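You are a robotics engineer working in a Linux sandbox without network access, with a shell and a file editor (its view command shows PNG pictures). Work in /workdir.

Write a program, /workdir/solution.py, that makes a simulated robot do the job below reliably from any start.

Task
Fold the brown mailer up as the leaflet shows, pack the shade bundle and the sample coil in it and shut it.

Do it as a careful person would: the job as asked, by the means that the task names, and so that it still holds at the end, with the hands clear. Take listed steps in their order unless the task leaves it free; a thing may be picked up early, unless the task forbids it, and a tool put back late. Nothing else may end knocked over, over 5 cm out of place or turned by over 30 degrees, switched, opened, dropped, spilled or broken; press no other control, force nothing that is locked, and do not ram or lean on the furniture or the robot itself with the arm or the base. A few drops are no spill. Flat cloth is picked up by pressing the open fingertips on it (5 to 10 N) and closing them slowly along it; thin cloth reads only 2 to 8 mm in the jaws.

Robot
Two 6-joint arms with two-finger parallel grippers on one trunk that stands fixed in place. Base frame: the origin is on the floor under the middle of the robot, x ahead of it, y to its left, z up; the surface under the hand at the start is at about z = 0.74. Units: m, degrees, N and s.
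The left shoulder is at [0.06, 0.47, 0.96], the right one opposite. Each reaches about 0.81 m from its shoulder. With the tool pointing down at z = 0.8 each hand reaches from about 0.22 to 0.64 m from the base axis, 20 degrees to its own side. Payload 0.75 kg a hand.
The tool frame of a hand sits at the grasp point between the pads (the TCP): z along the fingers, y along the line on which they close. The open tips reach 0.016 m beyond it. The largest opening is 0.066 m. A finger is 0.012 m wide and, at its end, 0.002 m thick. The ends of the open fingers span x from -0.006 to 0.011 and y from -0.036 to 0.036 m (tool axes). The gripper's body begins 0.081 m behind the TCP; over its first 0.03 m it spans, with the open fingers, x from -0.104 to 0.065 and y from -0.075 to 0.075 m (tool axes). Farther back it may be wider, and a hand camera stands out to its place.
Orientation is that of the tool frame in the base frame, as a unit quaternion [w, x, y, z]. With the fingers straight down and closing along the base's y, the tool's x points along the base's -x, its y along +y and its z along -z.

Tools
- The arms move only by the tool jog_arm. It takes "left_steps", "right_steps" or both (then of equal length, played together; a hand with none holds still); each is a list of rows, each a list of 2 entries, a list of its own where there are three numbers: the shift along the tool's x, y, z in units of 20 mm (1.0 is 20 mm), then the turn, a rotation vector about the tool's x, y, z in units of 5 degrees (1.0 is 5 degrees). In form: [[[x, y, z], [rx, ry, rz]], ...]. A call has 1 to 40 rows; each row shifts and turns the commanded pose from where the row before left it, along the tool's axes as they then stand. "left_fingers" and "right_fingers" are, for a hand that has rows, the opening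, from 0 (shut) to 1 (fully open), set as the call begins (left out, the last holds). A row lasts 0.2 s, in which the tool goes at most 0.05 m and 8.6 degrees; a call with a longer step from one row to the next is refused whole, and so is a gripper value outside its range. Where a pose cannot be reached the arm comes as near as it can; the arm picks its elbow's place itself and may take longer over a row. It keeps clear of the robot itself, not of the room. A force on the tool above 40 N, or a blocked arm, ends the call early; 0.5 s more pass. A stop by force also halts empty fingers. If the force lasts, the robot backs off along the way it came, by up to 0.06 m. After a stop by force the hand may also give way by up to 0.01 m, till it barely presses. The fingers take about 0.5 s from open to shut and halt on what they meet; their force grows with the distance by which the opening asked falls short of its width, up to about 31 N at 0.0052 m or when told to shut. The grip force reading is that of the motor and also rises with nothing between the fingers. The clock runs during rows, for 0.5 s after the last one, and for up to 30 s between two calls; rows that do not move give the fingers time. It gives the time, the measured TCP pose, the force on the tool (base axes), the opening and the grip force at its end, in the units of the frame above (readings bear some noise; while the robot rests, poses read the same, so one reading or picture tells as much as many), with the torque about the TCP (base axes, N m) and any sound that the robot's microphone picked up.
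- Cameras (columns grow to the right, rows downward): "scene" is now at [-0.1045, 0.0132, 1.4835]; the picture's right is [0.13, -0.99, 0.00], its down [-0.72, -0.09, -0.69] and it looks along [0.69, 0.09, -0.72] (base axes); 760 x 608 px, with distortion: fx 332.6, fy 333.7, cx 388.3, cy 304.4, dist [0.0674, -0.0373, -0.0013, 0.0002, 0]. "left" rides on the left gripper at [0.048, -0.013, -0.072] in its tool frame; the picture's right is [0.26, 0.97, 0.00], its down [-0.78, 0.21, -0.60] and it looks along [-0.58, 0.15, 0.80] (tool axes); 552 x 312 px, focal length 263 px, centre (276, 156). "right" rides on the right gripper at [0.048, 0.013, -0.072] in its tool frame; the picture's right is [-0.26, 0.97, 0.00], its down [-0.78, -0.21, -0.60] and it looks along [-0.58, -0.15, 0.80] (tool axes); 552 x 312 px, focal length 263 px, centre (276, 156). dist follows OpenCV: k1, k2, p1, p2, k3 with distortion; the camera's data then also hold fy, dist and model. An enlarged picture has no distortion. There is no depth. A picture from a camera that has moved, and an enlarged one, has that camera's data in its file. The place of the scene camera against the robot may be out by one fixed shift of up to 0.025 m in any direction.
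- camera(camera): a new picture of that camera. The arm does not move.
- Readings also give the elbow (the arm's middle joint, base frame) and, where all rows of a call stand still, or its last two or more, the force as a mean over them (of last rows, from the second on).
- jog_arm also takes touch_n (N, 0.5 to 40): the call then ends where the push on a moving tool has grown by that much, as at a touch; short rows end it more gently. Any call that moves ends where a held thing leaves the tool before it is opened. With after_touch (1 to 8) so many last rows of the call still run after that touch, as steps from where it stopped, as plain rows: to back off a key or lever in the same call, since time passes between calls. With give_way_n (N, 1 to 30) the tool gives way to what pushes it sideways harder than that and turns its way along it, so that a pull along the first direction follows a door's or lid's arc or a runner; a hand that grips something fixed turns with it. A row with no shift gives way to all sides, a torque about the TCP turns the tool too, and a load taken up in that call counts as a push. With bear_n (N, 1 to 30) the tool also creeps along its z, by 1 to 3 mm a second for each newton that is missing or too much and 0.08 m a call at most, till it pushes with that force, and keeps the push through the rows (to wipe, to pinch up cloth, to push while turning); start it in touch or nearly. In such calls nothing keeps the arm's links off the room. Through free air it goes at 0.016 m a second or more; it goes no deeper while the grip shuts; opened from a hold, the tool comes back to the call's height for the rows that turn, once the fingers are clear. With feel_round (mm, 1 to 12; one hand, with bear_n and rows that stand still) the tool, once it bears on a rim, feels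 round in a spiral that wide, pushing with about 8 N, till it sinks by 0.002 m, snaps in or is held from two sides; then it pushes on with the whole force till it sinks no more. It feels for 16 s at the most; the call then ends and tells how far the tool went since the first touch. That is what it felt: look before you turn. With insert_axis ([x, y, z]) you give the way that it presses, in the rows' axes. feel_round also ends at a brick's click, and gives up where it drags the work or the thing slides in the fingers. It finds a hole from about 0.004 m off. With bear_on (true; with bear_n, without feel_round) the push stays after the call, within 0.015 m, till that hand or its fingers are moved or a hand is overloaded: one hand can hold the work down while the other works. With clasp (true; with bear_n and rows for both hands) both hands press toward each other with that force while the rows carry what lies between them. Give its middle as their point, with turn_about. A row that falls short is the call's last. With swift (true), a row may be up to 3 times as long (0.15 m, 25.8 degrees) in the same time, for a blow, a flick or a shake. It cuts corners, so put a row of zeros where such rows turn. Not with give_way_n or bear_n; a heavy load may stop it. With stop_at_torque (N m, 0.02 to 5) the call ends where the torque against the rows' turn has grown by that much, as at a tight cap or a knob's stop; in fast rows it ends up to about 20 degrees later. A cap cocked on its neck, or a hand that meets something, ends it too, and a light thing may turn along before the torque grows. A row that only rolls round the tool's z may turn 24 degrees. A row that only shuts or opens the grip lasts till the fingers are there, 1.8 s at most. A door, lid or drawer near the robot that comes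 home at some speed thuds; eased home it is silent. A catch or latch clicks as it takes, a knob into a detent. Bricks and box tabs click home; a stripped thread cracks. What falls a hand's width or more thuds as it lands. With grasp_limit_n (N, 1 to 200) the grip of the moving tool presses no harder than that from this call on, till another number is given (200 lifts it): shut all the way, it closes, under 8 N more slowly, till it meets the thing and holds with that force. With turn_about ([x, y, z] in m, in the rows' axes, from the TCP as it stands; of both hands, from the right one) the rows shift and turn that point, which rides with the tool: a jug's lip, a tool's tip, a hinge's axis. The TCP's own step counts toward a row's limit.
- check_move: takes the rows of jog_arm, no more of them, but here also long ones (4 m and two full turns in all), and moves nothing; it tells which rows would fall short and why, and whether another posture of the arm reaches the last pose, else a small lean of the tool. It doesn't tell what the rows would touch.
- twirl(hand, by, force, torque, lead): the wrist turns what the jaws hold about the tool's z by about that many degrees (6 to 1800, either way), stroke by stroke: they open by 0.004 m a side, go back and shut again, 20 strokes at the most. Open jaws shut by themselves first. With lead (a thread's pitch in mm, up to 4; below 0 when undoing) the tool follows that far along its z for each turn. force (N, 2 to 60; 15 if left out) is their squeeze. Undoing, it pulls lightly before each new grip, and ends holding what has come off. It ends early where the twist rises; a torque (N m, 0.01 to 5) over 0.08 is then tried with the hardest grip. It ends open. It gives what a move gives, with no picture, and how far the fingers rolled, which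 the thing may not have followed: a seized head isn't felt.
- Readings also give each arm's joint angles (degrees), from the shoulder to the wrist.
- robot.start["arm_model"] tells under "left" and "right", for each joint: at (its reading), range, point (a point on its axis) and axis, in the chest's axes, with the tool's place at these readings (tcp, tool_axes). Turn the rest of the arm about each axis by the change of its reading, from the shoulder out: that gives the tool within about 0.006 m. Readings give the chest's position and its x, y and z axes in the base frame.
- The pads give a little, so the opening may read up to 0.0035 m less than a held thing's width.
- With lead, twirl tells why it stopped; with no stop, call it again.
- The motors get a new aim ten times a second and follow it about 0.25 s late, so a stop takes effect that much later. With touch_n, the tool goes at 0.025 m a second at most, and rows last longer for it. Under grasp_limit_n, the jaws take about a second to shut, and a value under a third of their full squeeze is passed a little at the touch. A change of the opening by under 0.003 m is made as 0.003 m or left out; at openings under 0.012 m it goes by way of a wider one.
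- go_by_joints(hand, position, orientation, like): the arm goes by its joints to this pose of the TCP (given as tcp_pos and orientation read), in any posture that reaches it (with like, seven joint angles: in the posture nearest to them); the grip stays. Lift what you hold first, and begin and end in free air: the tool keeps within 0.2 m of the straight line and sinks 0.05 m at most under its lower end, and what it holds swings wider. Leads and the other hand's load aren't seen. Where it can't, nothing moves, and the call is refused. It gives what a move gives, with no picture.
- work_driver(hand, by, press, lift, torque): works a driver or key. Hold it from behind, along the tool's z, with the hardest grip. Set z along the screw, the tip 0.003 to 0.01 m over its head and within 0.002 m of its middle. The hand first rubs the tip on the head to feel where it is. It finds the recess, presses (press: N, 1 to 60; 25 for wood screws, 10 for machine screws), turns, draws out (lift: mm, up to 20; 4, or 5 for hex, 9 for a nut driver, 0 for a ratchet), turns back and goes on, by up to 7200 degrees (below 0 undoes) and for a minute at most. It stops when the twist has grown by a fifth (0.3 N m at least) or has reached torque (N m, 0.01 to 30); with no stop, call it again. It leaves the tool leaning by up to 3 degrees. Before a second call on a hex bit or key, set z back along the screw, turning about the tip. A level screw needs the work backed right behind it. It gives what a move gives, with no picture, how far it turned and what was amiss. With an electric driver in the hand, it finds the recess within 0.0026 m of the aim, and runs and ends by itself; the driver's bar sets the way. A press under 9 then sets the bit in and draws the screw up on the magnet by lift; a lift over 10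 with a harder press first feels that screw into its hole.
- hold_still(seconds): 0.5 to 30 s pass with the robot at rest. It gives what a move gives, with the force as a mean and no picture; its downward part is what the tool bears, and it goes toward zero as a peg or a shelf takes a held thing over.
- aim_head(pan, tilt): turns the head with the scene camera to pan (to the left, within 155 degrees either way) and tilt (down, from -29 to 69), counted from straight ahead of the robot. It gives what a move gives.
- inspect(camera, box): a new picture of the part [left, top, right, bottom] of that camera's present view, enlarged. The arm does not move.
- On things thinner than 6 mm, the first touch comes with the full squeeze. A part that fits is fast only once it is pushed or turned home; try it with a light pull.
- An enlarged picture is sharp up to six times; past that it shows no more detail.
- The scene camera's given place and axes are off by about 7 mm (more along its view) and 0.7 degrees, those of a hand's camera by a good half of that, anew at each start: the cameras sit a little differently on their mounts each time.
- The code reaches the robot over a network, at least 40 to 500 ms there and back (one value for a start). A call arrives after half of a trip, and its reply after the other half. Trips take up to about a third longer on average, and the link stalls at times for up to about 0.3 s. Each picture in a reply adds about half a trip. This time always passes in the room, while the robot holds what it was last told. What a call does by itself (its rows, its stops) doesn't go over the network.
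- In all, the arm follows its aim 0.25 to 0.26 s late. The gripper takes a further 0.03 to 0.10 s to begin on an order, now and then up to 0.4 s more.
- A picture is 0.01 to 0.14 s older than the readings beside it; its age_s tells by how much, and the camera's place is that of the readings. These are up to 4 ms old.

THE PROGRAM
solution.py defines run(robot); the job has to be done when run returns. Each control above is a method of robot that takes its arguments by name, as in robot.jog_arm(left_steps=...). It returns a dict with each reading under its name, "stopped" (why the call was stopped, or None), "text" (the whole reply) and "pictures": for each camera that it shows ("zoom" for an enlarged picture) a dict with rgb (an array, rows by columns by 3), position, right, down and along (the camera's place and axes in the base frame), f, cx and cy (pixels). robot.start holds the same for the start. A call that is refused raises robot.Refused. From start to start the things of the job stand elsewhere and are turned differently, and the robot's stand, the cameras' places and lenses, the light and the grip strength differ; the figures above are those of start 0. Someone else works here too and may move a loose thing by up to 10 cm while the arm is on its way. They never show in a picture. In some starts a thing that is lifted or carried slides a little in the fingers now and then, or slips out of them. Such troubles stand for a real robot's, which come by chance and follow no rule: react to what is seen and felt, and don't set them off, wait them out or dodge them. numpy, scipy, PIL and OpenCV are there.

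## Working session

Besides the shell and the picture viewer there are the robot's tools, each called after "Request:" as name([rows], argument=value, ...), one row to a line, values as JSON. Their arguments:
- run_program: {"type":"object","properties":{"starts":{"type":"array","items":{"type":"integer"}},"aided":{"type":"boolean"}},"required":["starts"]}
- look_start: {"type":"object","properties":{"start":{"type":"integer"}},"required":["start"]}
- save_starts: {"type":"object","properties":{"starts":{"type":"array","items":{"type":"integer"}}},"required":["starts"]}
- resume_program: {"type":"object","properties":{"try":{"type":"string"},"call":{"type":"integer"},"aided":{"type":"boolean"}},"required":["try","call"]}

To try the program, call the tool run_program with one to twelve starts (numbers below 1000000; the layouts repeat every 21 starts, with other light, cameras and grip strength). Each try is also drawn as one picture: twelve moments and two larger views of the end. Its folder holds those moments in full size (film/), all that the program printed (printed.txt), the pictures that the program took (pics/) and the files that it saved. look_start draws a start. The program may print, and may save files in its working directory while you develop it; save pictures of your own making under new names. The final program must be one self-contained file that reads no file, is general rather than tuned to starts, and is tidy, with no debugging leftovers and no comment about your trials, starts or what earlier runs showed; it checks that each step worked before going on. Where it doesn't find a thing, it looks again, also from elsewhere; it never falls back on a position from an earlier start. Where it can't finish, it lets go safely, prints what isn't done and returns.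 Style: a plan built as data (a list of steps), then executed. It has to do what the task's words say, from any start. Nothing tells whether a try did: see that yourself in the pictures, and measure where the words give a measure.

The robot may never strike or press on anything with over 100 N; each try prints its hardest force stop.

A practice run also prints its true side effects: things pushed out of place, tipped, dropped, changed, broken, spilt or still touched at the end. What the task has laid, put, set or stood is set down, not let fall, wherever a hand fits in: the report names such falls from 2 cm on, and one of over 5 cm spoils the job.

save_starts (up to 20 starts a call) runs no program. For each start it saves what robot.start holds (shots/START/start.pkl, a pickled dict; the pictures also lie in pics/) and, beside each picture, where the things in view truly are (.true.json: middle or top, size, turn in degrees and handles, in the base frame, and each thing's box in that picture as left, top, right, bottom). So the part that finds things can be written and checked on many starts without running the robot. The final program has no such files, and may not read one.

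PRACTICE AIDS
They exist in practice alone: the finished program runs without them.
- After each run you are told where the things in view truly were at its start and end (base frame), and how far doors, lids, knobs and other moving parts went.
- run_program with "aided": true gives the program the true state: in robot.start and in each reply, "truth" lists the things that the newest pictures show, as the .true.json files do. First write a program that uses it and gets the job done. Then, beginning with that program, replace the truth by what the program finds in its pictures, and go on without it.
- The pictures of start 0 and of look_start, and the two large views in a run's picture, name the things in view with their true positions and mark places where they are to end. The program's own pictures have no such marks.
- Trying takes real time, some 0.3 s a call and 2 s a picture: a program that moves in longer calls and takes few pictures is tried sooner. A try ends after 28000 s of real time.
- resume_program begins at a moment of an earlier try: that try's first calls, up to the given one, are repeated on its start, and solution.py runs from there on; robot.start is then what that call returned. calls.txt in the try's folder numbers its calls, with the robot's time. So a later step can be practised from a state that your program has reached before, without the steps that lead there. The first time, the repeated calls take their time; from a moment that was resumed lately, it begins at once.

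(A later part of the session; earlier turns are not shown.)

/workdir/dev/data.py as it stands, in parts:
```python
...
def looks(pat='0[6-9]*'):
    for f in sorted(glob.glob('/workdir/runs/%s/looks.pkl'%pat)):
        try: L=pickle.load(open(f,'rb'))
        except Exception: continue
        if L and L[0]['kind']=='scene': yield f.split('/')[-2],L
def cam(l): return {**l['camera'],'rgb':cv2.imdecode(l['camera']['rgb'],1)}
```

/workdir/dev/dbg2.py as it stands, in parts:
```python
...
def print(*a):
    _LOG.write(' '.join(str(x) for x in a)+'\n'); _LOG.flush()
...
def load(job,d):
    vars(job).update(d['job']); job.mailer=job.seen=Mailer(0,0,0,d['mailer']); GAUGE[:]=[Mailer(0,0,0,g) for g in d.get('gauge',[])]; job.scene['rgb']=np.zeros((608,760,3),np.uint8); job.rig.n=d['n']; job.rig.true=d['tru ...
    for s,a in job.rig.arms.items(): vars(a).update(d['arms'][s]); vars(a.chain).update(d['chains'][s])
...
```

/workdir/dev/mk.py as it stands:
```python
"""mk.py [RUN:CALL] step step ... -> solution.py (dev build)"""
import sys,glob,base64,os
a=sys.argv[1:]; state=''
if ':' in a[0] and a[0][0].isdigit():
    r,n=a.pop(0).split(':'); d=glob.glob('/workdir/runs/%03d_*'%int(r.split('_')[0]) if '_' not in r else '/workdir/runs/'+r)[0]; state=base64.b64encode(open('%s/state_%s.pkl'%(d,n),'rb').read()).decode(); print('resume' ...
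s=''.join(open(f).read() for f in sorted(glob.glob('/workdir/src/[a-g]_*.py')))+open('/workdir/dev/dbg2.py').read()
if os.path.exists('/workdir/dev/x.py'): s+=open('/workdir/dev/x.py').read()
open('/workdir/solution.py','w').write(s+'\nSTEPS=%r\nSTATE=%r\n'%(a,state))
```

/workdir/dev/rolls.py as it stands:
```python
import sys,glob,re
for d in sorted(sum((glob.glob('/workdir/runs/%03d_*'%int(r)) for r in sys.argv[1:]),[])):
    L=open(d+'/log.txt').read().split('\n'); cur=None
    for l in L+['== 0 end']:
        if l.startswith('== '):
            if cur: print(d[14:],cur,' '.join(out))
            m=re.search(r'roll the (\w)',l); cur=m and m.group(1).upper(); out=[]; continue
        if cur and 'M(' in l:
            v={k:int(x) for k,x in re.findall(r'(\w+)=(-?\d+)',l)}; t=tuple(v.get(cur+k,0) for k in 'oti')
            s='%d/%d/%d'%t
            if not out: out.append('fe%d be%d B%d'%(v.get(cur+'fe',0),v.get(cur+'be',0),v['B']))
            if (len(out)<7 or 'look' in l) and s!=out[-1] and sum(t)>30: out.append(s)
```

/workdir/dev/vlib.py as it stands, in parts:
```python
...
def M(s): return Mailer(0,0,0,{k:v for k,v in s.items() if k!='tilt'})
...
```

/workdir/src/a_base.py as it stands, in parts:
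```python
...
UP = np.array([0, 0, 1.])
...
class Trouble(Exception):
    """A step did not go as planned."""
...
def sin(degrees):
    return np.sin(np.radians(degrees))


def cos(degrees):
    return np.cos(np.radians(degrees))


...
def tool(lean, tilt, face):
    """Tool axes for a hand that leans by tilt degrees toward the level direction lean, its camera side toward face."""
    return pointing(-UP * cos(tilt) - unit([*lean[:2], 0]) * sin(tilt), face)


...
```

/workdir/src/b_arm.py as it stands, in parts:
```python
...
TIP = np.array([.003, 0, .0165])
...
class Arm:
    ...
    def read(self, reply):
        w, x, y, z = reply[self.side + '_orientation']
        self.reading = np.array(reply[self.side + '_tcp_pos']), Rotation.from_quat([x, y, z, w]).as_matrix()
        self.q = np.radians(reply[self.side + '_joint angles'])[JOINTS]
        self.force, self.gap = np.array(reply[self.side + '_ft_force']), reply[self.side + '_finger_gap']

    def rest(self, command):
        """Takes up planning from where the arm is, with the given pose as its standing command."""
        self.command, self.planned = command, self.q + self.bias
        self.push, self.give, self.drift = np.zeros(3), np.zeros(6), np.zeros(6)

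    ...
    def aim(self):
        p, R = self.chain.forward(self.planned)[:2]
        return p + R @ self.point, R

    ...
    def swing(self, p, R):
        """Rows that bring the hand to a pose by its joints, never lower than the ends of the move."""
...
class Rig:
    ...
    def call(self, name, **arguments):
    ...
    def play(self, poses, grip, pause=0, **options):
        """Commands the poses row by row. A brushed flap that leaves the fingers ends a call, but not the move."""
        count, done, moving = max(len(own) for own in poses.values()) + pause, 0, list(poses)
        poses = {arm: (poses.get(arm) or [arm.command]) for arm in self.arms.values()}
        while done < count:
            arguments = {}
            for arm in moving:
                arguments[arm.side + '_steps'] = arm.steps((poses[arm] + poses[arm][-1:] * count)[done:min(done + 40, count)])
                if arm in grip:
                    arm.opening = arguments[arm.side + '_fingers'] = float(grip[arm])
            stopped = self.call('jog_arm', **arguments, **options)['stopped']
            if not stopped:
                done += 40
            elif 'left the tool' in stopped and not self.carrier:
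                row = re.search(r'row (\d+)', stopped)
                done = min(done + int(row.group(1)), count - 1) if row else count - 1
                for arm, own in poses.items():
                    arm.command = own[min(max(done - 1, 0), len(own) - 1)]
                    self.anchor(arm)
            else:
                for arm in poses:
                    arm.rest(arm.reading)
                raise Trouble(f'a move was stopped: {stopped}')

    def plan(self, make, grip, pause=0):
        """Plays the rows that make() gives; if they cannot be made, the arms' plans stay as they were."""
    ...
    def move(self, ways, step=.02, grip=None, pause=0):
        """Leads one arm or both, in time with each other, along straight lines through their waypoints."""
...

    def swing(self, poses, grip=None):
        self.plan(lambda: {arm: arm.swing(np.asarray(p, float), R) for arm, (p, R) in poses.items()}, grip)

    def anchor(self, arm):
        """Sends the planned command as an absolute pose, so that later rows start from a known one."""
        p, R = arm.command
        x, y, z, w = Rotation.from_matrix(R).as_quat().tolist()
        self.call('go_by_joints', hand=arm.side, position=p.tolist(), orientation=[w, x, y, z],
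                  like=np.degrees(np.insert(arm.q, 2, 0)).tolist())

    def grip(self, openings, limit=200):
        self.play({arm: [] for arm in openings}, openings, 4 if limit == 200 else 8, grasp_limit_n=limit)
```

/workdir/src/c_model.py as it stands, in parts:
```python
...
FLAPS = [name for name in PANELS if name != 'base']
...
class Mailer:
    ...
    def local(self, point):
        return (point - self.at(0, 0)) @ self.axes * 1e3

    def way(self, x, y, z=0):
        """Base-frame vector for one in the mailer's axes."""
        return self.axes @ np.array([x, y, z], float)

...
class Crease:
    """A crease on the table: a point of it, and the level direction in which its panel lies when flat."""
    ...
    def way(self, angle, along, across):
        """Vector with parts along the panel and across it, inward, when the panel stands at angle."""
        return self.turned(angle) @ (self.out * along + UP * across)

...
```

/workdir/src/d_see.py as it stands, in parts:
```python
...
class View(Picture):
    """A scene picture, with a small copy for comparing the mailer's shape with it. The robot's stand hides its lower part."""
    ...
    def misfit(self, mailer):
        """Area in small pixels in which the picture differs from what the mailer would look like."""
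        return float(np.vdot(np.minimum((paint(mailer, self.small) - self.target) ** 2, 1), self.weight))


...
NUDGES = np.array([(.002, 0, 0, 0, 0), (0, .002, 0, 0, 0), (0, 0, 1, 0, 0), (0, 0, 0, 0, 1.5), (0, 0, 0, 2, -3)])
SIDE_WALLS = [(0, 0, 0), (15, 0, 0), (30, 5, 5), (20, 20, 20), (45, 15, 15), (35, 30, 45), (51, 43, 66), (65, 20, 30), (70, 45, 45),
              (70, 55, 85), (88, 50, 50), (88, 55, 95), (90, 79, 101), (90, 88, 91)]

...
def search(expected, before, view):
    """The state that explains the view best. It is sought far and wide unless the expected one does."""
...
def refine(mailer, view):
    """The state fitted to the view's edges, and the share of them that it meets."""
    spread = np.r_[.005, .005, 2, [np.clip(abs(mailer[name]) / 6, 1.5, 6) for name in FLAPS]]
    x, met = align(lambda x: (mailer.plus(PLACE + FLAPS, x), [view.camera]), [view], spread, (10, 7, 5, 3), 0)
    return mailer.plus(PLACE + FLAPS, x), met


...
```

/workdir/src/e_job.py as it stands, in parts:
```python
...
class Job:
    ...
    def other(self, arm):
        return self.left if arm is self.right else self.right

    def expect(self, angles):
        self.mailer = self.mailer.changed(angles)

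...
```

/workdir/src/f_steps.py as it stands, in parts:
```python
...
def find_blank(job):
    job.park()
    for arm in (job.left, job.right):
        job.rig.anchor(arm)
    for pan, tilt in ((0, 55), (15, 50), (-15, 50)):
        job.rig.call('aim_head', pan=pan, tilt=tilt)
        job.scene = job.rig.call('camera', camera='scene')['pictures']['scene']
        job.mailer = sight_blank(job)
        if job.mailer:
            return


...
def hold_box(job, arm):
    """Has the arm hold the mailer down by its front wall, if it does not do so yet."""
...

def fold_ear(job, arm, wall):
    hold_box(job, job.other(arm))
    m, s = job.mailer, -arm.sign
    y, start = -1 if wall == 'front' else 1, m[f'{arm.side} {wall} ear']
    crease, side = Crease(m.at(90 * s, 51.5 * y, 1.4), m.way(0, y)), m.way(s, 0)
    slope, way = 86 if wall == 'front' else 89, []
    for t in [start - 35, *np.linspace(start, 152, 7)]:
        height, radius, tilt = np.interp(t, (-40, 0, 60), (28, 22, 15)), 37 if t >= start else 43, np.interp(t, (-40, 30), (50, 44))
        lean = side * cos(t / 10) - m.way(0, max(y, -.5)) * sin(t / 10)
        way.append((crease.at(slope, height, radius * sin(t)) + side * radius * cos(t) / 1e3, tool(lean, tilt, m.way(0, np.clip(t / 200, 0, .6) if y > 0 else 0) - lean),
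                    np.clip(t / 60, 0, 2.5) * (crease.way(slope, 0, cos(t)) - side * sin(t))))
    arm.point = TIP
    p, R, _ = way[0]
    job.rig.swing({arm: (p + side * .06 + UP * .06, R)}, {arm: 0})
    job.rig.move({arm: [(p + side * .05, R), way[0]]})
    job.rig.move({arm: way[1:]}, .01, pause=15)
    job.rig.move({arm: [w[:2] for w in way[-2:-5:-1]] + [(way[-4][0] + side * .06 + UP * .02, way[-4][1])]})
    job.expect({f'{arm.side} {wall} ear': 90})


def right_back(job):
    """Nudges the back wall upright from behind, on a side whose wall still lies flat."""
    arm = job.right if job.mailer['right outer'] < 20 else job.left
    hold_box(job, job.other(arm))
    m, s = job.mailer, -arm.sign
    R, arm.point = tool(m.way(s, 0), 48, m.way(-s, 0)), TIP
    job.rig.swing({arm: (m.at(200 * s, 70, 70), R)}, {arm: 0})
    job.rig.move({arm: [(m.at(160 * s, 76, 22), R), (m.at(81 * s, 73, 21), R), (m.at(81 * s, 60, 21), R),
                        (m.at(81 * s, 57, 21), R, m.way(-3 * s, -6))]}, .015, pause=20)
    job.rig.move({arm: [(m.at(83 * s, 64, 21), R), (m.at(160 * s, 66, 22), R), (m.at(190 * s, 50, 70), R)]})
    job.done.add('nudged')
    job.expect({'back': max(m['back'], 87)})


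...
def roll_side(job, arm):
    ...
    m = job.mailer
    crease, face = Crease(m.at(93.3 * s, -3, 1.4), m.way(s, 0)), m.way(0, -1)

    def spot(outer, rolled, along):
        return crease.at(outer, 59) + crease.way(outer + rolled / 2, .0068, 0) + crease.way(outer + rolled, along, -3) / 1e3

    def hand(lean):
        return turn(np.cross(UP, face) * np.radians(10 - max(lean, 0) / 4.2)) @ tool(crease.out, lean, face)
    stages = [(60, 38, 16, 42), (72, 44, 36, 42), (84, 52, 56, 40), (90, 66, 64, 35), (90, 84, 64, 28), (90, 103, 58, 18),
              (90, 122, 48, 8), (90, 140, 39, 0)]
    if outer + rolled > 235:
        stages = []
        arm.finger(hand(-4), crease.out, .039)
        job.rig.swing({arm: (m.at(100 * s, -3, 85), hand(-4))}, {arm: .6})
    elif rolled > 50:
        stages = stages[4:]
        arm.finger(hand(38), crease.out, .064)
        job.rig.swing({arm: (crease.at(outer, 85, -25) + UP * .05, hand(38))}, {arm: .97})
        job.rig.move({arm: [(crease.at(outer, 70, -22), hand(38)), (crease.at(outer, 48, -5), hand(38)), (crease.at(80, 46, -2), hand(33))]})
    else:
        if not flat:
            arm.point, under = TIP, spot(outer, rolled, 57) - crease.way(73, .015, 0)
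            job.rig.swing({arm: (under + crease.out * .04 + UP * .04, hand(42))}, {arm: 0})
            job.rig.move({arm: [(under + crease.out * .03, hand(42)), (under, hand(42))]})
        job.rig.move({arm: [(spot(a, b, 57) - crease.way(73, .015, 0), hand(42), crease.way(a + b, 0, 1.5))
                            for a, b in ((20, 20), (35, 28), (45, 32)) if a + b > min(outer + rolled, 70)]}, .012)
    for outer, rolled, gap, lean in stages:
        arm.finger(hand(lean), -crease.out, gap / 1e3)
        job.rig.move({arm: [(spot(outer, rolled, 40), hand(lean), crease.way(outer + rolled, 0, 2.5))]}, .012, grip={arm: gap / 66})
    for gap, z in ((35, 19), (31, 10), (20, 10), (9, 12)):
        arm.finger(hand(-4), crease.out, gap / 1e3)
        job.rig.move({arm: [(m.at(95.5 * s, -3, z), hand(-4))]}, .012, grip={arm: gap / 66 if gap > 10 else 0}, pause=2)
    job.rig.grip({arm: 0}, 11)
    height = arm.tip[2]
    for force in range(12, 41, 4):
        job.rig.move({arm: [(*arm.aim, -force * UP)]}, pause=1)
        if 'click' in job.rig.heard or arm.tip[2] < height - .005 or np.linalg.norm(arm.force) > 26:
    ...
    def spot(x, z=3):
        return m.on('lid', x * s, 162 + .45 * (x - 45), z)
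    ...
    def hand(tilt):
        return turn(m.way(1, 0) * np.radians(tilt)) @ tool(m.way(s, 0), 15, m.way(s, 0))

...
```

```bash
cd /workdir; python3 - <<'E'
import re
def sub(f,a,b):
    s=open(f).read(); assert s.count(a)==1,(f,a,s.count(a)); open(f,'w').write(s.replace(a,b))
sub('src/b_arm.py','''                    arm.command = own[min(max(done - 1, 0), len(own) - 1)]
                    self.anchor(arm)
''','''                    arm.command = own[min(max(done - 1, 0), len(own) - 1)]
                self.anchor(*poses)
''')
sub('src/b_arm.py','''    def swing(self, poses, grip=None):
        self.plan(lambda: {arm: arm.swing(np.asarray(p, float), R) for arm, (p, R) in poses.items()}, grip)

    def anchor(self, arm):
        """Sends the planned command as an absolute pose, so that later rows start from a known one."""
        p, R = arm.command
        x, y, z, w = Rotation.from_matrix(R).as_quat().tolist()
        self.call('go_by_joints', hand=arm.side, position=p.tolist(), orientation=[w, x, y, z],
                  like=np.degrees(np.insert(arm.q, 2, 0)).tolist())
''','''    def swing(self, poses, grip=None):
        """Takes one hand or both to poses in free air."""
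        self.plan(lambda: {arm: arm.swing(np.asarray(p, float), R) for arm, (p, R) in poses.items()}, grip)
        self.anchor(*(arm for arm in poses if np.linalg.norm(arm.tip - arm.aim[0]) > .006))

    def send(self, arm):
        p, R = arm.command
        x, y, z, w = Rotation.from_matrix(R).as_quat().tolist()
        return self.call('go_by_joints', hand=arm.side, position=p.tolist(), orientation=[w, x, y, z],
                         like=np.degrees(np.insert(arm.q, 2, 0)).tolist())

    def anchor(self, *arms):
        """Sends the planned commands as absolute poses, so that later rows start from known ones. A stop undoes both arms'."""
        for _ in range(3):
            if not any(self.send(arm)['stopped'] for arm in arms):
                return
            arms = self.arms.values()
        self.halt('an arm does not get to its place')

    def halt(self, reason):
        for arm in self.arms.values():
            arm.rest(arm.reading)
        raise Trouble(reason)
''')
sub('src/b_arm.py','''                for arm in poses:
                    arm.rest(arm.reading)
                raise Trouble(f'a move was stopped: {stopped}')
''','''                self.halt(f'a move was stopped: {stopped}')
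''')
sub('src/f_steps.py','''    for arm in (job.left, job.right):
        job.rig.anchor(arm)
    for pan''','''    job.rig.anchor(job.left, job.right)
    for pan''')
s=open('src/f_steps.py').read()
a=s.index("def fold_ear"); b=s.index("def right_back")
s=s[:a]+'''def fold_ear(job, arm, wall):
    """Sweeps an ear inward past square. The finger comes back close to the crease, where it clears the other ear."""
    hold_box(job, job.other(arm))
    m, s, ear = job.mailer, -arm.sign, f'{arm.side} {wall} ear'
    y, slope = (-1, 86) if wall == 'front' else (1, 89)
    crease, side = Crease(m.at(90 * s, 51.5 * y, 1.4), m.way(0, y)), m.way(s, 0)

    def at(angle, radius, force=0):
        lean = side * cos(angle / 10) - m.way(0, max(y, -.5)) * sin(angle / 10)
        R = tool(lean, np.interp(angle, (-40, 30), (50, 44)), m.way(0, np.clip(angle / 200, 0, .6) * (y > 0)) - lean)
        p = crease.at(slope, np.interp(angle, (-40, 0, 60), (28, 22, 15)), radius * sin(angle)) + side * radius * cos(angle) / 1e3
        return p, R, force * (crease.way(slope, 0, cos(angle)) - side * sin(angle))
    arm.point = TIP
    p, R, _ = at(m[ear] - 35, 43)
    job.rig.swing({arm: (p + side * .06 + UP * .06, R)}, {arm: 0})
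    job.rig.move({arm: [(p + side * .05, R), (p, R)]})
    job.rig.move({arm: [at(t, 37, np.clip(t / 60, 0, 2.5)) for t in np.linspace(m[ear], 152, 7)]}, .01, pause=15)
    p, R, _ = at(65, 27)
    job.rig.move({arm: [at(125, 29), at(95, 27), (p, R), (p + side * .06 + UP * .02, R)]})
    job.expect({ear: 90})


'''+s[b:]
open('src/f_steps.py','w').write(s)
sub('src/f_steps.py','''    stages = [(60, 38, 16, 42), (72, 44, 36, 42), (84, 52, 56, 40), (90, 66, 64, 35),''','''    stages = [(60, 38, 24, 42), (72, 44, 48, 42), (84, 52, 64, 40), (90, 66, 64, 35),''')
sub('src/f_steps.py','''    elif rolled > 50:''','''    elif outer + rolled > 130:''')
sub('src/f_steps.py','''        job.rig.move({arm: [(spot(outer, rolled, 40), hand(lean), crease.way(outer + rolled, 0, 2.5))]}, .012, grip={arm: gap / 66})''',
'''        p = spot(outer, rolled, np.interp(rolled, (66, 103), (35, 40)))
        job.rig.move({arm: [(p, hand(lean), crease.way(outer + rolled, 0, 2.5))]}, .012, grip={arm: gap / 66})''')
sub('src/d_see.py','''SIDE_WALLS = [(0, 0, 0), (15, 0, 0), (30, 5, 5), (20, 20, 20), (45, 15, 15), (35, 30, 45), (51, 43, 66), (65, 20, 30), (70, 45, 45),
              (70, 55, 85), (88, 50, 50), (88, 55, 95), (90, 79, 101), (90, 88, 91)]''',
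'''SIDE_WALLS = [(0, 0, 0), (15, 0, 0), (30, 5, 5), (20, 20, 20), (25, 45, 5), (50, 10, 0), (50, 30, 5), (50, 52, 0), (50, 50, 30),
              (35, 30, 45), (51, 43, 66), (65, 20, 30), (70, 45, 45), (70, 55, 85), (88, 50, 50), (88, 55, 95), (90, 79, 101), (90, 88, 91)]''')
E
cat dev/vt.py dev/data.py
```

```text
exec(open('/workdir/dev/vlib.py').read())
SH=lambda n:''.join(w[0] for w in n.split()) if ' ' in n else n
def cams(L):
    l=[l for l in L if l["kind"]=="look"][0]; return fit_scene_camera(M(l['true']),View(cam(l)))
def err(m,t,lim=5):
    return '%5.1f %5.1f %5.1f '%((m['x']-t['x'])*1e3,(m['y']-t['y'])*1e3,wrap(m['yaw']-t['yaw']))+' '.join('%s %.0f/%.0f'%(SH(n),m[n],t[n]) for n in FLAPS if abs(m[n]-t[n])>lim)

def chain(job):
    name,L=job; x,mis=cams(L); out=[]; E=[]; Q=[]; prev=None
    for i,l in enumerate(L):
        if l['kind']!='look': continue
        v=View(fixed(cam(l),x)); t=M(l['true']); g=M(l['guess']); t0=time.time()
        if prev: g=g.changed({n:prev[1][n] for n in FLAPS if g[n]==prev[0][n]}).plus(PLACE,[prev[1]['x']-prev[0]['x'],prev[1]['y']-prev[0]['y'],wrap(prev[1]['yaw']-prev[0]['yaw'])])
        b,q=refine(search(g,prev[1] if prev else g,v),v); prev=t,(b if q>.68 else t); Q.append(q)
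        e=np.array([(b['x']-t['x'])*1e3,(b['y']-t['y'])*1e3,wrap(b['yaw']-t['yaw'])]+[b[n]-t[n] for n in FLAPS]); E.append(e)
        lim=np.array([2.5,2.5,1.2]+[22 if 'ear' in n else 4 if n=='back' else 22 if n[-3:] in('top','ner') and t[n]>60 else 6 if n=='lid' else 10 for n in FLAPS])
        if (np.abs(e)>lim).any(): out.append('  %d %s %4.0f %4.0f %.1fs %s'%(i,l['step'][:22].ljust(22),v.misfit(t),v.misfit(b),time.time()-t0,err(b,t,7)+' b%+.0f q%.2f'%(e[4],q)))
    return name+' q %s'%np.sort(Q)[:4],out,E
if __name__=='__main__':
  from multiprocessing import Pool
  A=[]
  for name,out,E in Pool(2).imap(chain,list(looks(sys.argv[1]))):
    print(name,np.mean(E,0)[:3]); A+=E; print('\n'.join(out[:int(sys.argv[2]) if len(sys.argv)>2 else 99]))
  print(' '.join('%s %.1f/%.1f'%(SH(n),*np.percentile(np.abs(a),[50,95])) for n,a in zip(PLACE+FLAPS,np.transpose(A))))
import pickle,glob,cv2,numpy as np
def looks(pat='0[6-9]*'):
    for f in sorted(glob.glob('/workdir/runs/%s/looks.pkl'%pat)):
        try: L=pickle.load(open(f,'rb'))
        except Exception: continue
        if L and L[0]['kind']=='scene': yield f.split('/')[-2],L
def cam(l): return {**l['camera'],'rgb':cv2.imdecode(l['camera']['rgb'],1)}
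```

```bash
cd /workdir; cat dev/vlib.py; cat > dev/vl.py <<'E'
"""vl.py 'pattern' [from:to] : redo the saved looks offline, list those that differ from the truth"""
exec(open('/workdir/dev/vlib.py').read())
import glob,pickle
SH=lambda n:''.join(w[0] for w in n.split()) if ' ' in n else n
A,B=map(int,(sys.argv[2] if len(sys.argv)>2 else '0:9999').split(':'))
for f in sorted(glob.glob('/workdir/runs/%s/looks.pkl'%sys.argv[1])):
    print(f.split('/')[-2])
    for l in pickle.load(open(f,'rb')):
        if l['kind']!='look' or not A<=l['n']<=B: continue
        v=View(cam(l)); t=M(l['true']); t0=time.time(); b,q=refine(search(M(l['guess']),M(l['before']),v),v)
        lim={n:22 if 'ear' in n else 3 if n=='back' else 12 if n[-3:] in('top','ner') else 6 if n=='lid' else 10 for n in FLAPS}
        bad=[n for n in FLAPS if abs(b[n]-t[n])>lim[n]]; d=t.local(b.at(0,0))
        if bad or q<.7 or np.abs(d).max()>3 or B<9999: print('  %d %s q%.2f %.1fs misfit %.0f/%.0f'%(l['n'],l['step'][:24],q,time.time()-t0,v.misfit(b),v.misfit(t)),d[:2].round(1),' '.join('%s %.0f/%.0f'%(SH(n),b[n],t[n]) for n in bad))
E
OMP_NUM_THREADS=1 python3 dev/vl.py 089_start28 270:400;  OMP_NUM_THREADS=1 python3 dev/vl.py 089_start29 290:292
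```

```text
import glob,sys,pickle,time
sys.path.insert(0,'/workdir/dev')
for _f in sorted(glob.glob('/workdir/src/[a-e]_*.py')): exec(compile(open(_f).read(),_f,'exec'))
from data import looks,cam
np.set_printoptions(precision=2,suppress=True,linewidth=200)
def M(s): return Mailer(0,0,0,{k:v for k,v in s.items() if k!='tilt'})
def overlay(camera,m,col=(0,255,255),im=None,k=1):
    im=camera['rgb'].copy() if im is None else im
    if k!=1: im=cv2.resize(im,None,fx=k,fy=k,interpolation=cv2.INTER_CUBIC)
    for c in [r[0]@R.T+t+R[:,2]*.0014*np.sign((camera['position']-t-R@r[0][0])@R[:,2]) for r,(R,t) in zip(RIMS.values(),m.frames().values())]:
        cv2.polylines(im,[np.round(((project(camera,c)+.5)*k-.5)*16).astype(np.int32)],True,col,1,cv2.LINE_AA,4)
    return im
fixed=adjusted
089_start28
  273 roll the left side wall  q0.79 11.6s misfit 2445/2411 [-0.9  1.5] 
  279 roll the left side wall  q0.80 0.9s misfit 2203/2140 [-0.4  0.3] lt 39/56 li 62/2
  300 roll the left side wall  q0.75 8.1s misfit 2129/2201 [-0.2  0.7] 
  318 roll the left side wall  q0.75 9.4s misfit 2133/2173 [-0.   1.7] 
  336 roll the left side wall  q0.77 7.8s misfit 2133/2158 [-0.4  1.2] 
  357 roll the left side wall  q0.75 10.5s misfit 2128/2147 [-0.4  0.9] 
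  375 roll the left side wall  q0.74 7.2s misfit 2109/2140 [-0.5  1.8] 
  379 let go of the mailer q0.75 1.2s misfit 2330/2248 [0.  0.8] li 66/1
  380 let go of the mailer q0.77 1.1s misfit 2335/2352 [-0.2  0.9] li 66/1
089_start29
  291 roll the left side wall  q0.76 10.1s misfit 2143/2166 [0.8 1.1] 
```

```bash
cd /workdir; python3 dev/mk.py 089_start28:273 "job.expect({'left outer':90,'left top':79,'left inner':101})" "job.look()" "roll_side(job,job.left)" "review(job)"
```

```text
resume runs/089_start28 273
```

Request:
resume_program(try="runs/089_start28", call=273, aided=true)

```text
start 28: the program ran to its end; ended at 794 s after 33 calls; force stops 1, the hardest at 43 N; side effects: mailer front is still touched; picture: runs/090_start28/film.png
truly, at the start (base frame, m): brown mailer middle [0.361, 0.077, 0.741], turned -104.0 degrees; shade bundle middle [0.481, -0.249, 0.748], turned 151.0 degrees; brown mailer inside top [0.365, 0.076, 0.743], turned -104.0 degrees; sample coil middle [0.553, 0.372, 0.749], turned 158.0 degrees; brown mailer left inner wall middle [0.405, 0.26, 0.741], turned to -0.0 degrees (shut 90.0, open 0.0); brown mailer left wall top middle [0.397, 0.229, 0.741], turned to -0.0 degrees (shut 90.0, open 0.0); brown mailer left outer wall middle [0.39, 0.197, 0.741], turned to -0.0 degrees (shut 90.0, open 0.0); brown mailer right wall top middle [0.324, -0.074, 0.741], turned to -0.0 degrees (shut 90.0, open 0.0); brown mailer right inner wall middle [0.317, -0.106, 0.741], turned to -0.0 degrees (shut 90.0, open 0.0); brown mailer left front ear middle [0.31, 0.205, 0.741], turned to -0.0 degrees (shut 90.0, open 0.0); brown mailer right front ear middle [0.257, -0.014, 0.741], turned to -0.0 degrees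 (shut 90.0, open 0.0); brown mailer left back ear middle [0.464, 0.168, 0.741], turned to 0.0 degrees (shut 90.0, open 0.0); brown mailer right outer wall middle [0.332, -0.043, 0.741], turned to -0.0 degrees (shut 90.0, open 0.0); brown mailer right back ear middle [0.412, -0.051, 0.741], turned to 0.0 degrees (shut 90.0, open 0.0); brown mailer left lid wing middle [0.541, 0.14, 0.741], turned to 0.0 degrees (shut 90.0, open 0.0); brown mailer front wall middle [0.282, 0.096, 0.741], turned to 0.0 degrees (shut 90.0, open 0.0)
truly, at the end (base frame, m): brown mailer middle [0.356, -0.004, 0.742], turned -91.0 degrees; shade bundle middle [0.534, -0.295, 0.748], turned 151.0 degrees; brown mailer inside top [0.36, -0.004, 0.743], turned -91.0 degrees; sample coil middle [0.553, 0.372, 0.749], turned 158.0 degrees; brown mailer right front ear middle [0.325, -0.094, 0.77], turned to 89.4 degrees (shut 90.0, open 0.0); brown mailer front wall middle [0.304, -0.003, 0.771], turned to 89.4 degrees (shut 90.0, open 0.0); brown mailer right inner wall middle [0.354, -0.09, 0.772], turned to 89.9 degrees (shut 90.0, open 0.0); brown mailer right wall top middle [0.354, -0.094, 0.801], turned to 89.4 degrees (shut 90.0, open 0.0); brown mailer right outer wall middle [0.354, -0.098, 0.772], turned to 89.5 degrees (shut 90.0, open 0.0); brown mailer back wall middle [0.407, -0.005, 0.772], turned to 90.6 degrees (shut 90.0, open 0.0); brown mailer left front ear middle [0.328, 0.087, 0.77], turned to 89.4 degrees (shut 90.0, open 0.0); brown mailer left inner wall middle [0.357, 0.082, 0.773], turned to 98.4 degrees (shut 90.0, open 0.0); brown mailer right lid wing middle [0.437, -0.109, 0.84], turned to 1.0 degrees (shut 90.0, open 0.0); brown mailer left wall top middle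 [0.357, 0.086, 0.801], turned to 80.9 degrees (shut 90.0, open 0.0); brown mailer lid middle [0.438, -0.005, 0.839], turned to -41.3 degrees (shut 90.0, open 0.0); brown mailer left outer wall middle [0.357, 0.089, 0.772], turned to 89.6 degrees (shut 90.0, open 0.0)
truly, parts that move: brown mailer left inner wall turns from 90 (shut) to 0 (open) degrees: -0 at the start, -6.5 to 111.1 on the way, 98.4 at the end; brown mailer left wall top turns from 90 (shut) to 0 (open) degrees: -0 at the start, -0 to 103.2 on the way, 80.9 at the end; brown mailer left outer wall turns from 90 (shut) to 0 (open) degrees: -0 at the start, -0 to 90.5 on the way, 89.6 at the end; brown mailer right wall top turns from 90 (shut) to 0 (open) degrees: -0 at the start, -0 to 98.8 on the way, 89.4 at the end; brown mailer right inner wall turns from 90 (shut) to 0 (open) degrees: -0 at the start, -0 to 112 on the way, 89.9 at the end; brown mailer left front ear turns from 90 (shut) to 0 (open) degrees: -0 at the start, -17.3 to 154.6 on the way, 89.4 at the end; brown mailer right front ear turns from 90 (shut) to 0 (open) degrees: -0 at the start, -17.3 to 156.5 on the way, 89.4 at the end; brown mailer left back ear turns from 90 (shut) to 0 (open) degrees: 0 at the start, -74.4 to 160.8 on the way, 89.5 at the end
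```

```bash
cd /workdir; python3 dev/rolls.py 90; python3 dev/mk.py plan
```

```text
(no output)
```

Request:
run_program(starts=[30,31,32,33,34,35,36,37,38,39,40,42], aided=true)

```text
start 30: the program ran to its end; ended at 1053 s after 404 calls; force stops 0; side effects: none; picture: runs/091_start30/film.png
truly, at the start (base frame, m): brown mailer middle [0.375, -0.029, 0.741], turned -38.0 degrees; shade bundle middle [0.354, -0.317, 0.748], turned -120.0 degrees; brown mailer inside top [0.378, -0.026, 0.743], turned -38.0 degrees; sample coil middle [0.368, 0.335, 0.749], turned -146.0 degrees; brown mailer left back ear middle [0.335, 0.103, 0.741], turned to 0.0 degrees (shut 90.0, open 0.0); brown mailer left outer wall middle [0.278, 0.047, 0.741], turned to -0.0 degrees (shut 90.0, open 0.0); brown mailer front wall middle [0.326, -0.092, 0.741], turned to 0.0 degrees (shut 90.0, open 0.0); brown mailer left wall top middle [0.252, 0.067, 0.741], turned to -0.0 degrees (shut 90.0, open 0.0); brown mailer left lid wing middle [0.392, 0.162, 0.741], turned to 0.0 degrees (shut 90.0, open 0.0); brown mailer back wall middle [0.425, 0.035, 0.741], turned to -0.0 degrees (shut 90.0, open 0.0); brown mailer left inner wall middle [0.227, 0.087, 0.741], turned to -0.0 degrees (shut 90.0, open 0.0); brown mailer right front ear middle [0.415, -0.161, 0.741], turned to -0.0 degrees (shut 90.0, open 0.0); brown mailer lid middle [0.474, 0.098, 0.741], turned to -0.0 degrees (shut 90.0, open 0.0); brown mailer left front ear middle [0.238, -0.023, 0.741], turned to -0.0 degrees (shut 90.0, open 0.0); brown mailer right outer wall middle [0.472, -0.104, 0.741], turned to -0.0 degrees (shut 90.0, open 0.0); brown mailer right wall top middle [0.498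, -0.124, 0.741], turned to -0.0 degrees (shut 90.0, open 0.0)
truly, at the end (base frame, m): brown mailer middle [0.355, 0.001, 0.741], turned -91.0 degrees; sample coil middle [0.356, 0.007, 0.769], turned -58.0 degrees; brown mailer right wall top middle [0.353, -0.089, 0.8], turned to 94.8 degrees (shut 90.0, open 0.0); brown mailer left wall top middle [0.357, 0.092, 0.801], turned to 87.8 degrees (shut 90.0, open 0.0); brown mailer right outer wall middle [0.353, -0.092, 0.771], turned to 89.6 degrees (shut 90.0, open 0.0); brown mailer right front ear middle [0.324, -0.088, 0.77], turned to 89.4 degrees (shut 90.0, open 0.0); brown mailer left outer wall middle [0.357, 0.095, 0.771], turned to 89.5 degrees (shut 90.0, open 0.0); brown mailer right inner wall middle [0.353, -0.085, 0.771], turned to 84.5 degrees (shut 90.0, open 0.0); brown mailer left front ear middle [0.327, 0.092, 0.77], turned to 89.4 degrees (shut 90.0, open 0.0); brown mailer right lid wing middle [0.354, -0.077, 0.777], turned to 99.1 degrees (shut 90.0, open 0.0); brown mailer left inner wall middle [0.357, 0.088, 0.772], turned to 91.5 degrees (shut 90.0, open 0.0); brown mailer left lid wing middle [0.358, 0.08, 0.777], turned to 99.0 degrees (shut 90.0, open 0.0); brown mailer lid middle [0.355, 0.001, 0.798], turned to 91.4 degrees (shut 90.0, open 0.0); brown mailer front wall middle [0.303, 0.003, 0.771], turned to 89.2 degrees (shut 90.0, open 0.0); brown mailer tuck flap middle [0.306, 0.002, 0.77], turned to 88.1 degrees (shut 90.0, open 0.0); brown mailer back wall middle [0.406, 0.0, 0.771], turned to 91.2 degrees (shut 90.0, open 0.0)
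truly, parts that move: brown mailer left back ear turns from 90 (shut) to 0 (open) degrees: 0 at the start, -73.4 to 160.7 on the way, 89.5 at the end; brown mailer left outer wall turns from 90 (shut) to 0 (open) degrees: -0 at the start, -0 to 90.4 on the way, 89.5 at the end; brown mailer front wall turns from 90 (shut) to 0 (open) degrees: 0 at the start, 0 to 143.3 on the way, 89.2 at the end; brown mailer left wall top turns from 90 (shut) to 0 (open) degrees: -0 at the start, -0 to 99.3 on the way, 87.8 at the end; brown mailer left lid wing turns from 90 (shut) to 0 (open) degrees: 0 at the start, -0.7 to 172 on the way, 99 at the end; brown mailer back wall turns from 90 (shut) to 0 (open) degrees: -0 at the start, -0.5 to 159.5 on the way, 91.2 at the end; brown mailer left inner wall turns from 90 (shut) to 0 (open) degrees: -0 at the start, -0 to 110.6 on the way, 91.5 at the end; brown mailer right front ear turns from 90 (shut) to 0 (open) degrees: -0 at the start, -19.5 to 154.7 on the way, 89.4 at the end

start 31: the program ran to its end; ended at 1085 s after 412 calls; force stops 0; side effects: none; picture: runs/091_start31/film.png
truly, at the start (base frame, m): brown mailer middle [0.341, -0.02, 0.741], turned -39.0 degrees; shade bundle middle [0.369, -0.254, 0.748], turned -65.0 degrees; brown mailer inside top [0.344, -0.017, 0.743], turned -39.0 degrees; sample coil middle [0.433, 0.377, 0.749], turned 45.0 degrees; brown mailer right front ear middle [0.378, -0.153, 0.741], turned to -0.0 degrees (shut 90.0, open 0.0); brown mailer left back ear middle [0.305, 0.113, 0.741], turned to 0.0 degrees (shut 90.0, open 0.0); brown mailer left lid wing middle [0.363, 0.17, 0.741], turned to 0.0 degrees (shut 90.0, open 0.0); brown mailer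 right outer wall middle [0.437, -0.098, 0.741], turned to -0.0 degrees (shut 90.0, open 0.0); brown mailer right wall top middle [0.462, -0.119, 0.741], turned to -0.0 degrees (shut 90.0, open 0.0); brown mailer right inner wall middle [0.487, -0.139, 0.741], turned to -0.0 degrees (shut 90.0, open 0.0); brown mailer front wall middle [0.29, -0.083, 0.741], turned to 0.0 degrees (shut 90.0, open 0.0); brown mailer left outer wall middle [0.246, 0.058, 0.741], turned to -0.0 degrees (shut 90.0, open 0.0); brown mailer back wall middle [0.393, 0.043, 0.741], turned to -0.0 degrees (shut 90.0, open 0.0); brown mailer lid middle [0.443, 0.104, 0.741], turned to -0.0 degrees (shut 90.0, open 0.0); brown mailer left wall top middle [0.221, 0.079, 0.741], turned to -0.0 degrees (shut 90.0, open 0.0); brown mailer left inner wall middle [0.196, 0.099, 0.741], turned to -0.0 degrees (shut 90.0, open 0.0)
truly, at the end (base frame, m): brown mailer middle [0.366, -0.003, 0.742], turned -91.0 degrees; sample coil middle [0.366, 0.001, 0.769], turned 135.0 degrees; brown mailer right wall top middle [0.365, -0.093, 0.8], turned to 94.9 degrees (shut 90.0, open 0.0); brown mailer left wall top middle [0.367, 0.088, 0.801], turned to 87.6 degrees (shut 90.0, open 0.0); brown mailer right outer wall middle [0.365, -0.096, 0.771], turned to 89.6 degrees (shut 90.0, open 0.0); brown mailer right front ear middle [0.336, -0.092, 0.77], turned to 89.4 degrees (shut 90.0, open 0.0); brown mailer left outer wall middle [0.367, 0.091, 0.771], turned to 89.5 degrees (shut 90.0, open 0.0); brown mailer right inner wall middle [0.365, -0.089, 0.771], turned to 84.4 degrees (shut 90.0, open 0.0); brown mailer left front ear middle [0.338, 0.088, 0.77], turned to 89.4 degrees (shut 90.0, open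 0.0); brown mailer right lid wing middle [0.367, -0.081, 0.777], turned to 99.3 degrees (shut 90.0, open 0.0); brown mailer left inner wall middle [0.367, 0.084, 0.772], turned to 91.7 degrees (shut 90.0, open 0.0); brown mailer left lid wing middle [0.368, 0.076, 0.777], turned to 99.1 degrees (shut 90.0, open 0.0); brown mailer lid middle [0.367, -0.003, 0.798], turned to 91.4 degrees (shut 90.0, open 0.0); brown mailer front wall middle [0.314, -0.002, 0.771], turned to 89.1 degrees (shut 90.0, open 0.0); brown mailer tuck flap middle [0.317, -0.002, 0.77], turned to 88.2 degrees (shut 90.0, open 0.0); brown mailer back wall middle [0.417, -0.003, 0.771], turned to 91.3 degrees (shut 90.0, open 0.0)
truly, parts that move: brown mailer right front ear turns from 90 (shut) to 0 (open) degrees: -0 at the start, -18.4 to 155.4 on the way, 89.4 at the end; brown mailer left back ear turns from 90 (shut) to 0 (open) degrees: 0 at the start, -68.3 to 160.6 on the way, 89.5 at the end; brown mailer left lid wing turns from 90 (shut) to 0 (open) degrees: 0 at the start, -0.6 to 172 on the way, 99.1 at the end; brown mailer right outer wall turns from 90 (shut) to 0 (open) degrees: -0 at the start, -0 to 90.4 on the way, 89.6 at the end; brown mailer right wall top turns from 90 (shut) to 0 (open) degrees: -0 at the start, -0.1 to 97.3 on the way, 94.9 at the end; brown mailer right inner wall turns from 90 (shut) to 0 (open) degrees: -0 at the start, -0 to 108.9 on the way, 84.4 at the end; brown mailer front wall turns from 90 (shut) to 0 (open) degrees: 0 at the start, 0 to 142.9 on the way, 89.1 at the end; brown mailer left outer wall turns from 90 (shut) to 0 (open) degrees: -0 at the start, -0 to 90.4 on the way, 89.5 at the end

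start 32: the program ran to its end; ended at 1222 s after 412 calls; force stops 0; side effects: none; picture: runs/091_start32/film.png
truly, at the start (base frame, m): brown mailer middle [0.485, 0.015, 0.741], turned 73.0 degrees; shade bundle middle [0.377, -0.266, 0.748], turned 27.0 degrees; brown mailer inside top [0.481, 0.016, 0.743], turned 73.0 degrees; sample coil middle [0.35, 0.295, 0.749], turned -9.0 degrees; brown mailer left back ear middle [0.377, -0.07, 0.741], turned to 0.0 degrees (shut 90.0, open 0.0); brown mailer right lid wing middle [0.361, 0.16, 0.741], turned to 0.0 degrees (shut 90.0, open 0.0); brown mailer left lid wing middle [0.302, -0.039, 0.741], turned to 0.0 degrees (shut 90.0, open 0.0); brown mailer left inner wall middle [0.432, -0.165, 0.741], turned to -0.0 degrees (shut 90.0, open 0.0); brown mailer lid middle [0.331, 0.061, 0.741], turned to -0.0 degrees (shut 90.0, open 0.0); brown mailer left wall top middle [0.441, -0.134, 0.741], turned to -0.0 degrees (shut 90.0, open 0.0); brown mailer tuck flap middle [0.259, 0.082, 0.741], turned to -0.0 degrees (shut 90.0, open 0.0); brown mailer left outer wall middle [0.45, -0.103, 0.741], turned to -0.0 degrees (shut 90.0, open 0.0); brown mailer right back ear middle [0.441, 0.145, 0.741], turned to 0.0 degrees (shut 90.0, open 0.0); brown mailer back wall middle [0.407, 0.038, 0.741], turned to -0.0 degrees (shut 90.0, open 0.0); brown mailer left front ear middle [0.53, -0.115, 0.741], turned to -0.0 degrees (shut 90.0, open 0.0); brown mailer right outer wall middle [0.52, 0.133, 0.741], turned to -0.0 degrees (shut 90.0, open 0.0)
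truly, at the end (base frame, m): brown mailer middle [0.364, 0.001, 0.741], turned -89.0 degrees; sample coil middle [0.366, 0.0, 0.769], turned 81.0 degrees; brown mailer left wall top middle [0.363, 0.091, 0.801], turned to 87.5 degrees (shut 90.0, open 0.0); brown mailer right wall top middle [0.365, -0.089, 0.8], turned to 94.6 degrees (shut 90.0, open 0.0); brown mailer left outer wall middle [0.363, 0.095, 0.771], turned to 89.5 degrees (shut 90.0, open 0.0); brown mailer left front ear middle [0.333, 0.091, 0.77], turned to 89.4 degrees (shut 90.0, open 0.0); brown mailer right outer wall middle [0.365, -0.092, 0.771], turned to 89.6 degrees (shut 90.0, open 0.0); brown mailer left inner wall middle [0.363, 0.088, 0.772], turned to 91.8 degrees (shut 90.0, open 0.0); brown mailer right front ear middle [0.335, -0.089, 0.77], turned to 89.4 degrees (shut 90.0, open 0.0); brown mailer left lid wing middle [0.364, 0.08, 0.777], turned to 100.0 degrees (shut 90.0, open 0.0); brown mailer right inner wall middle [0.365, -0.085, 0.771], turned to 84.7 degrees (shut 90.0, open 0.0); brown mailer right lid wing middle [0.366, -0.077, 0.777], turned to 100.0 degrees (shut 90.0, open 0.0); brown mailer lid middle [0.364, 0.001, 0.798], turned to 91.4 degrees (shut 90.0, open 0.0); brown mailer front wall middle [0.312, 0.001, 0.771], turned to 89.1 degrees (shut 90.0, open 0.0); brown mailer tuck flap middle [0.315, 0.001, 0.77], turned to 88.2 degrees (shut 90.0, open 0.0); brown mailer back wall middle [0.415, 0.002, 0.771], turned to 91.3 degrees (shut 90.0, open 0.0)
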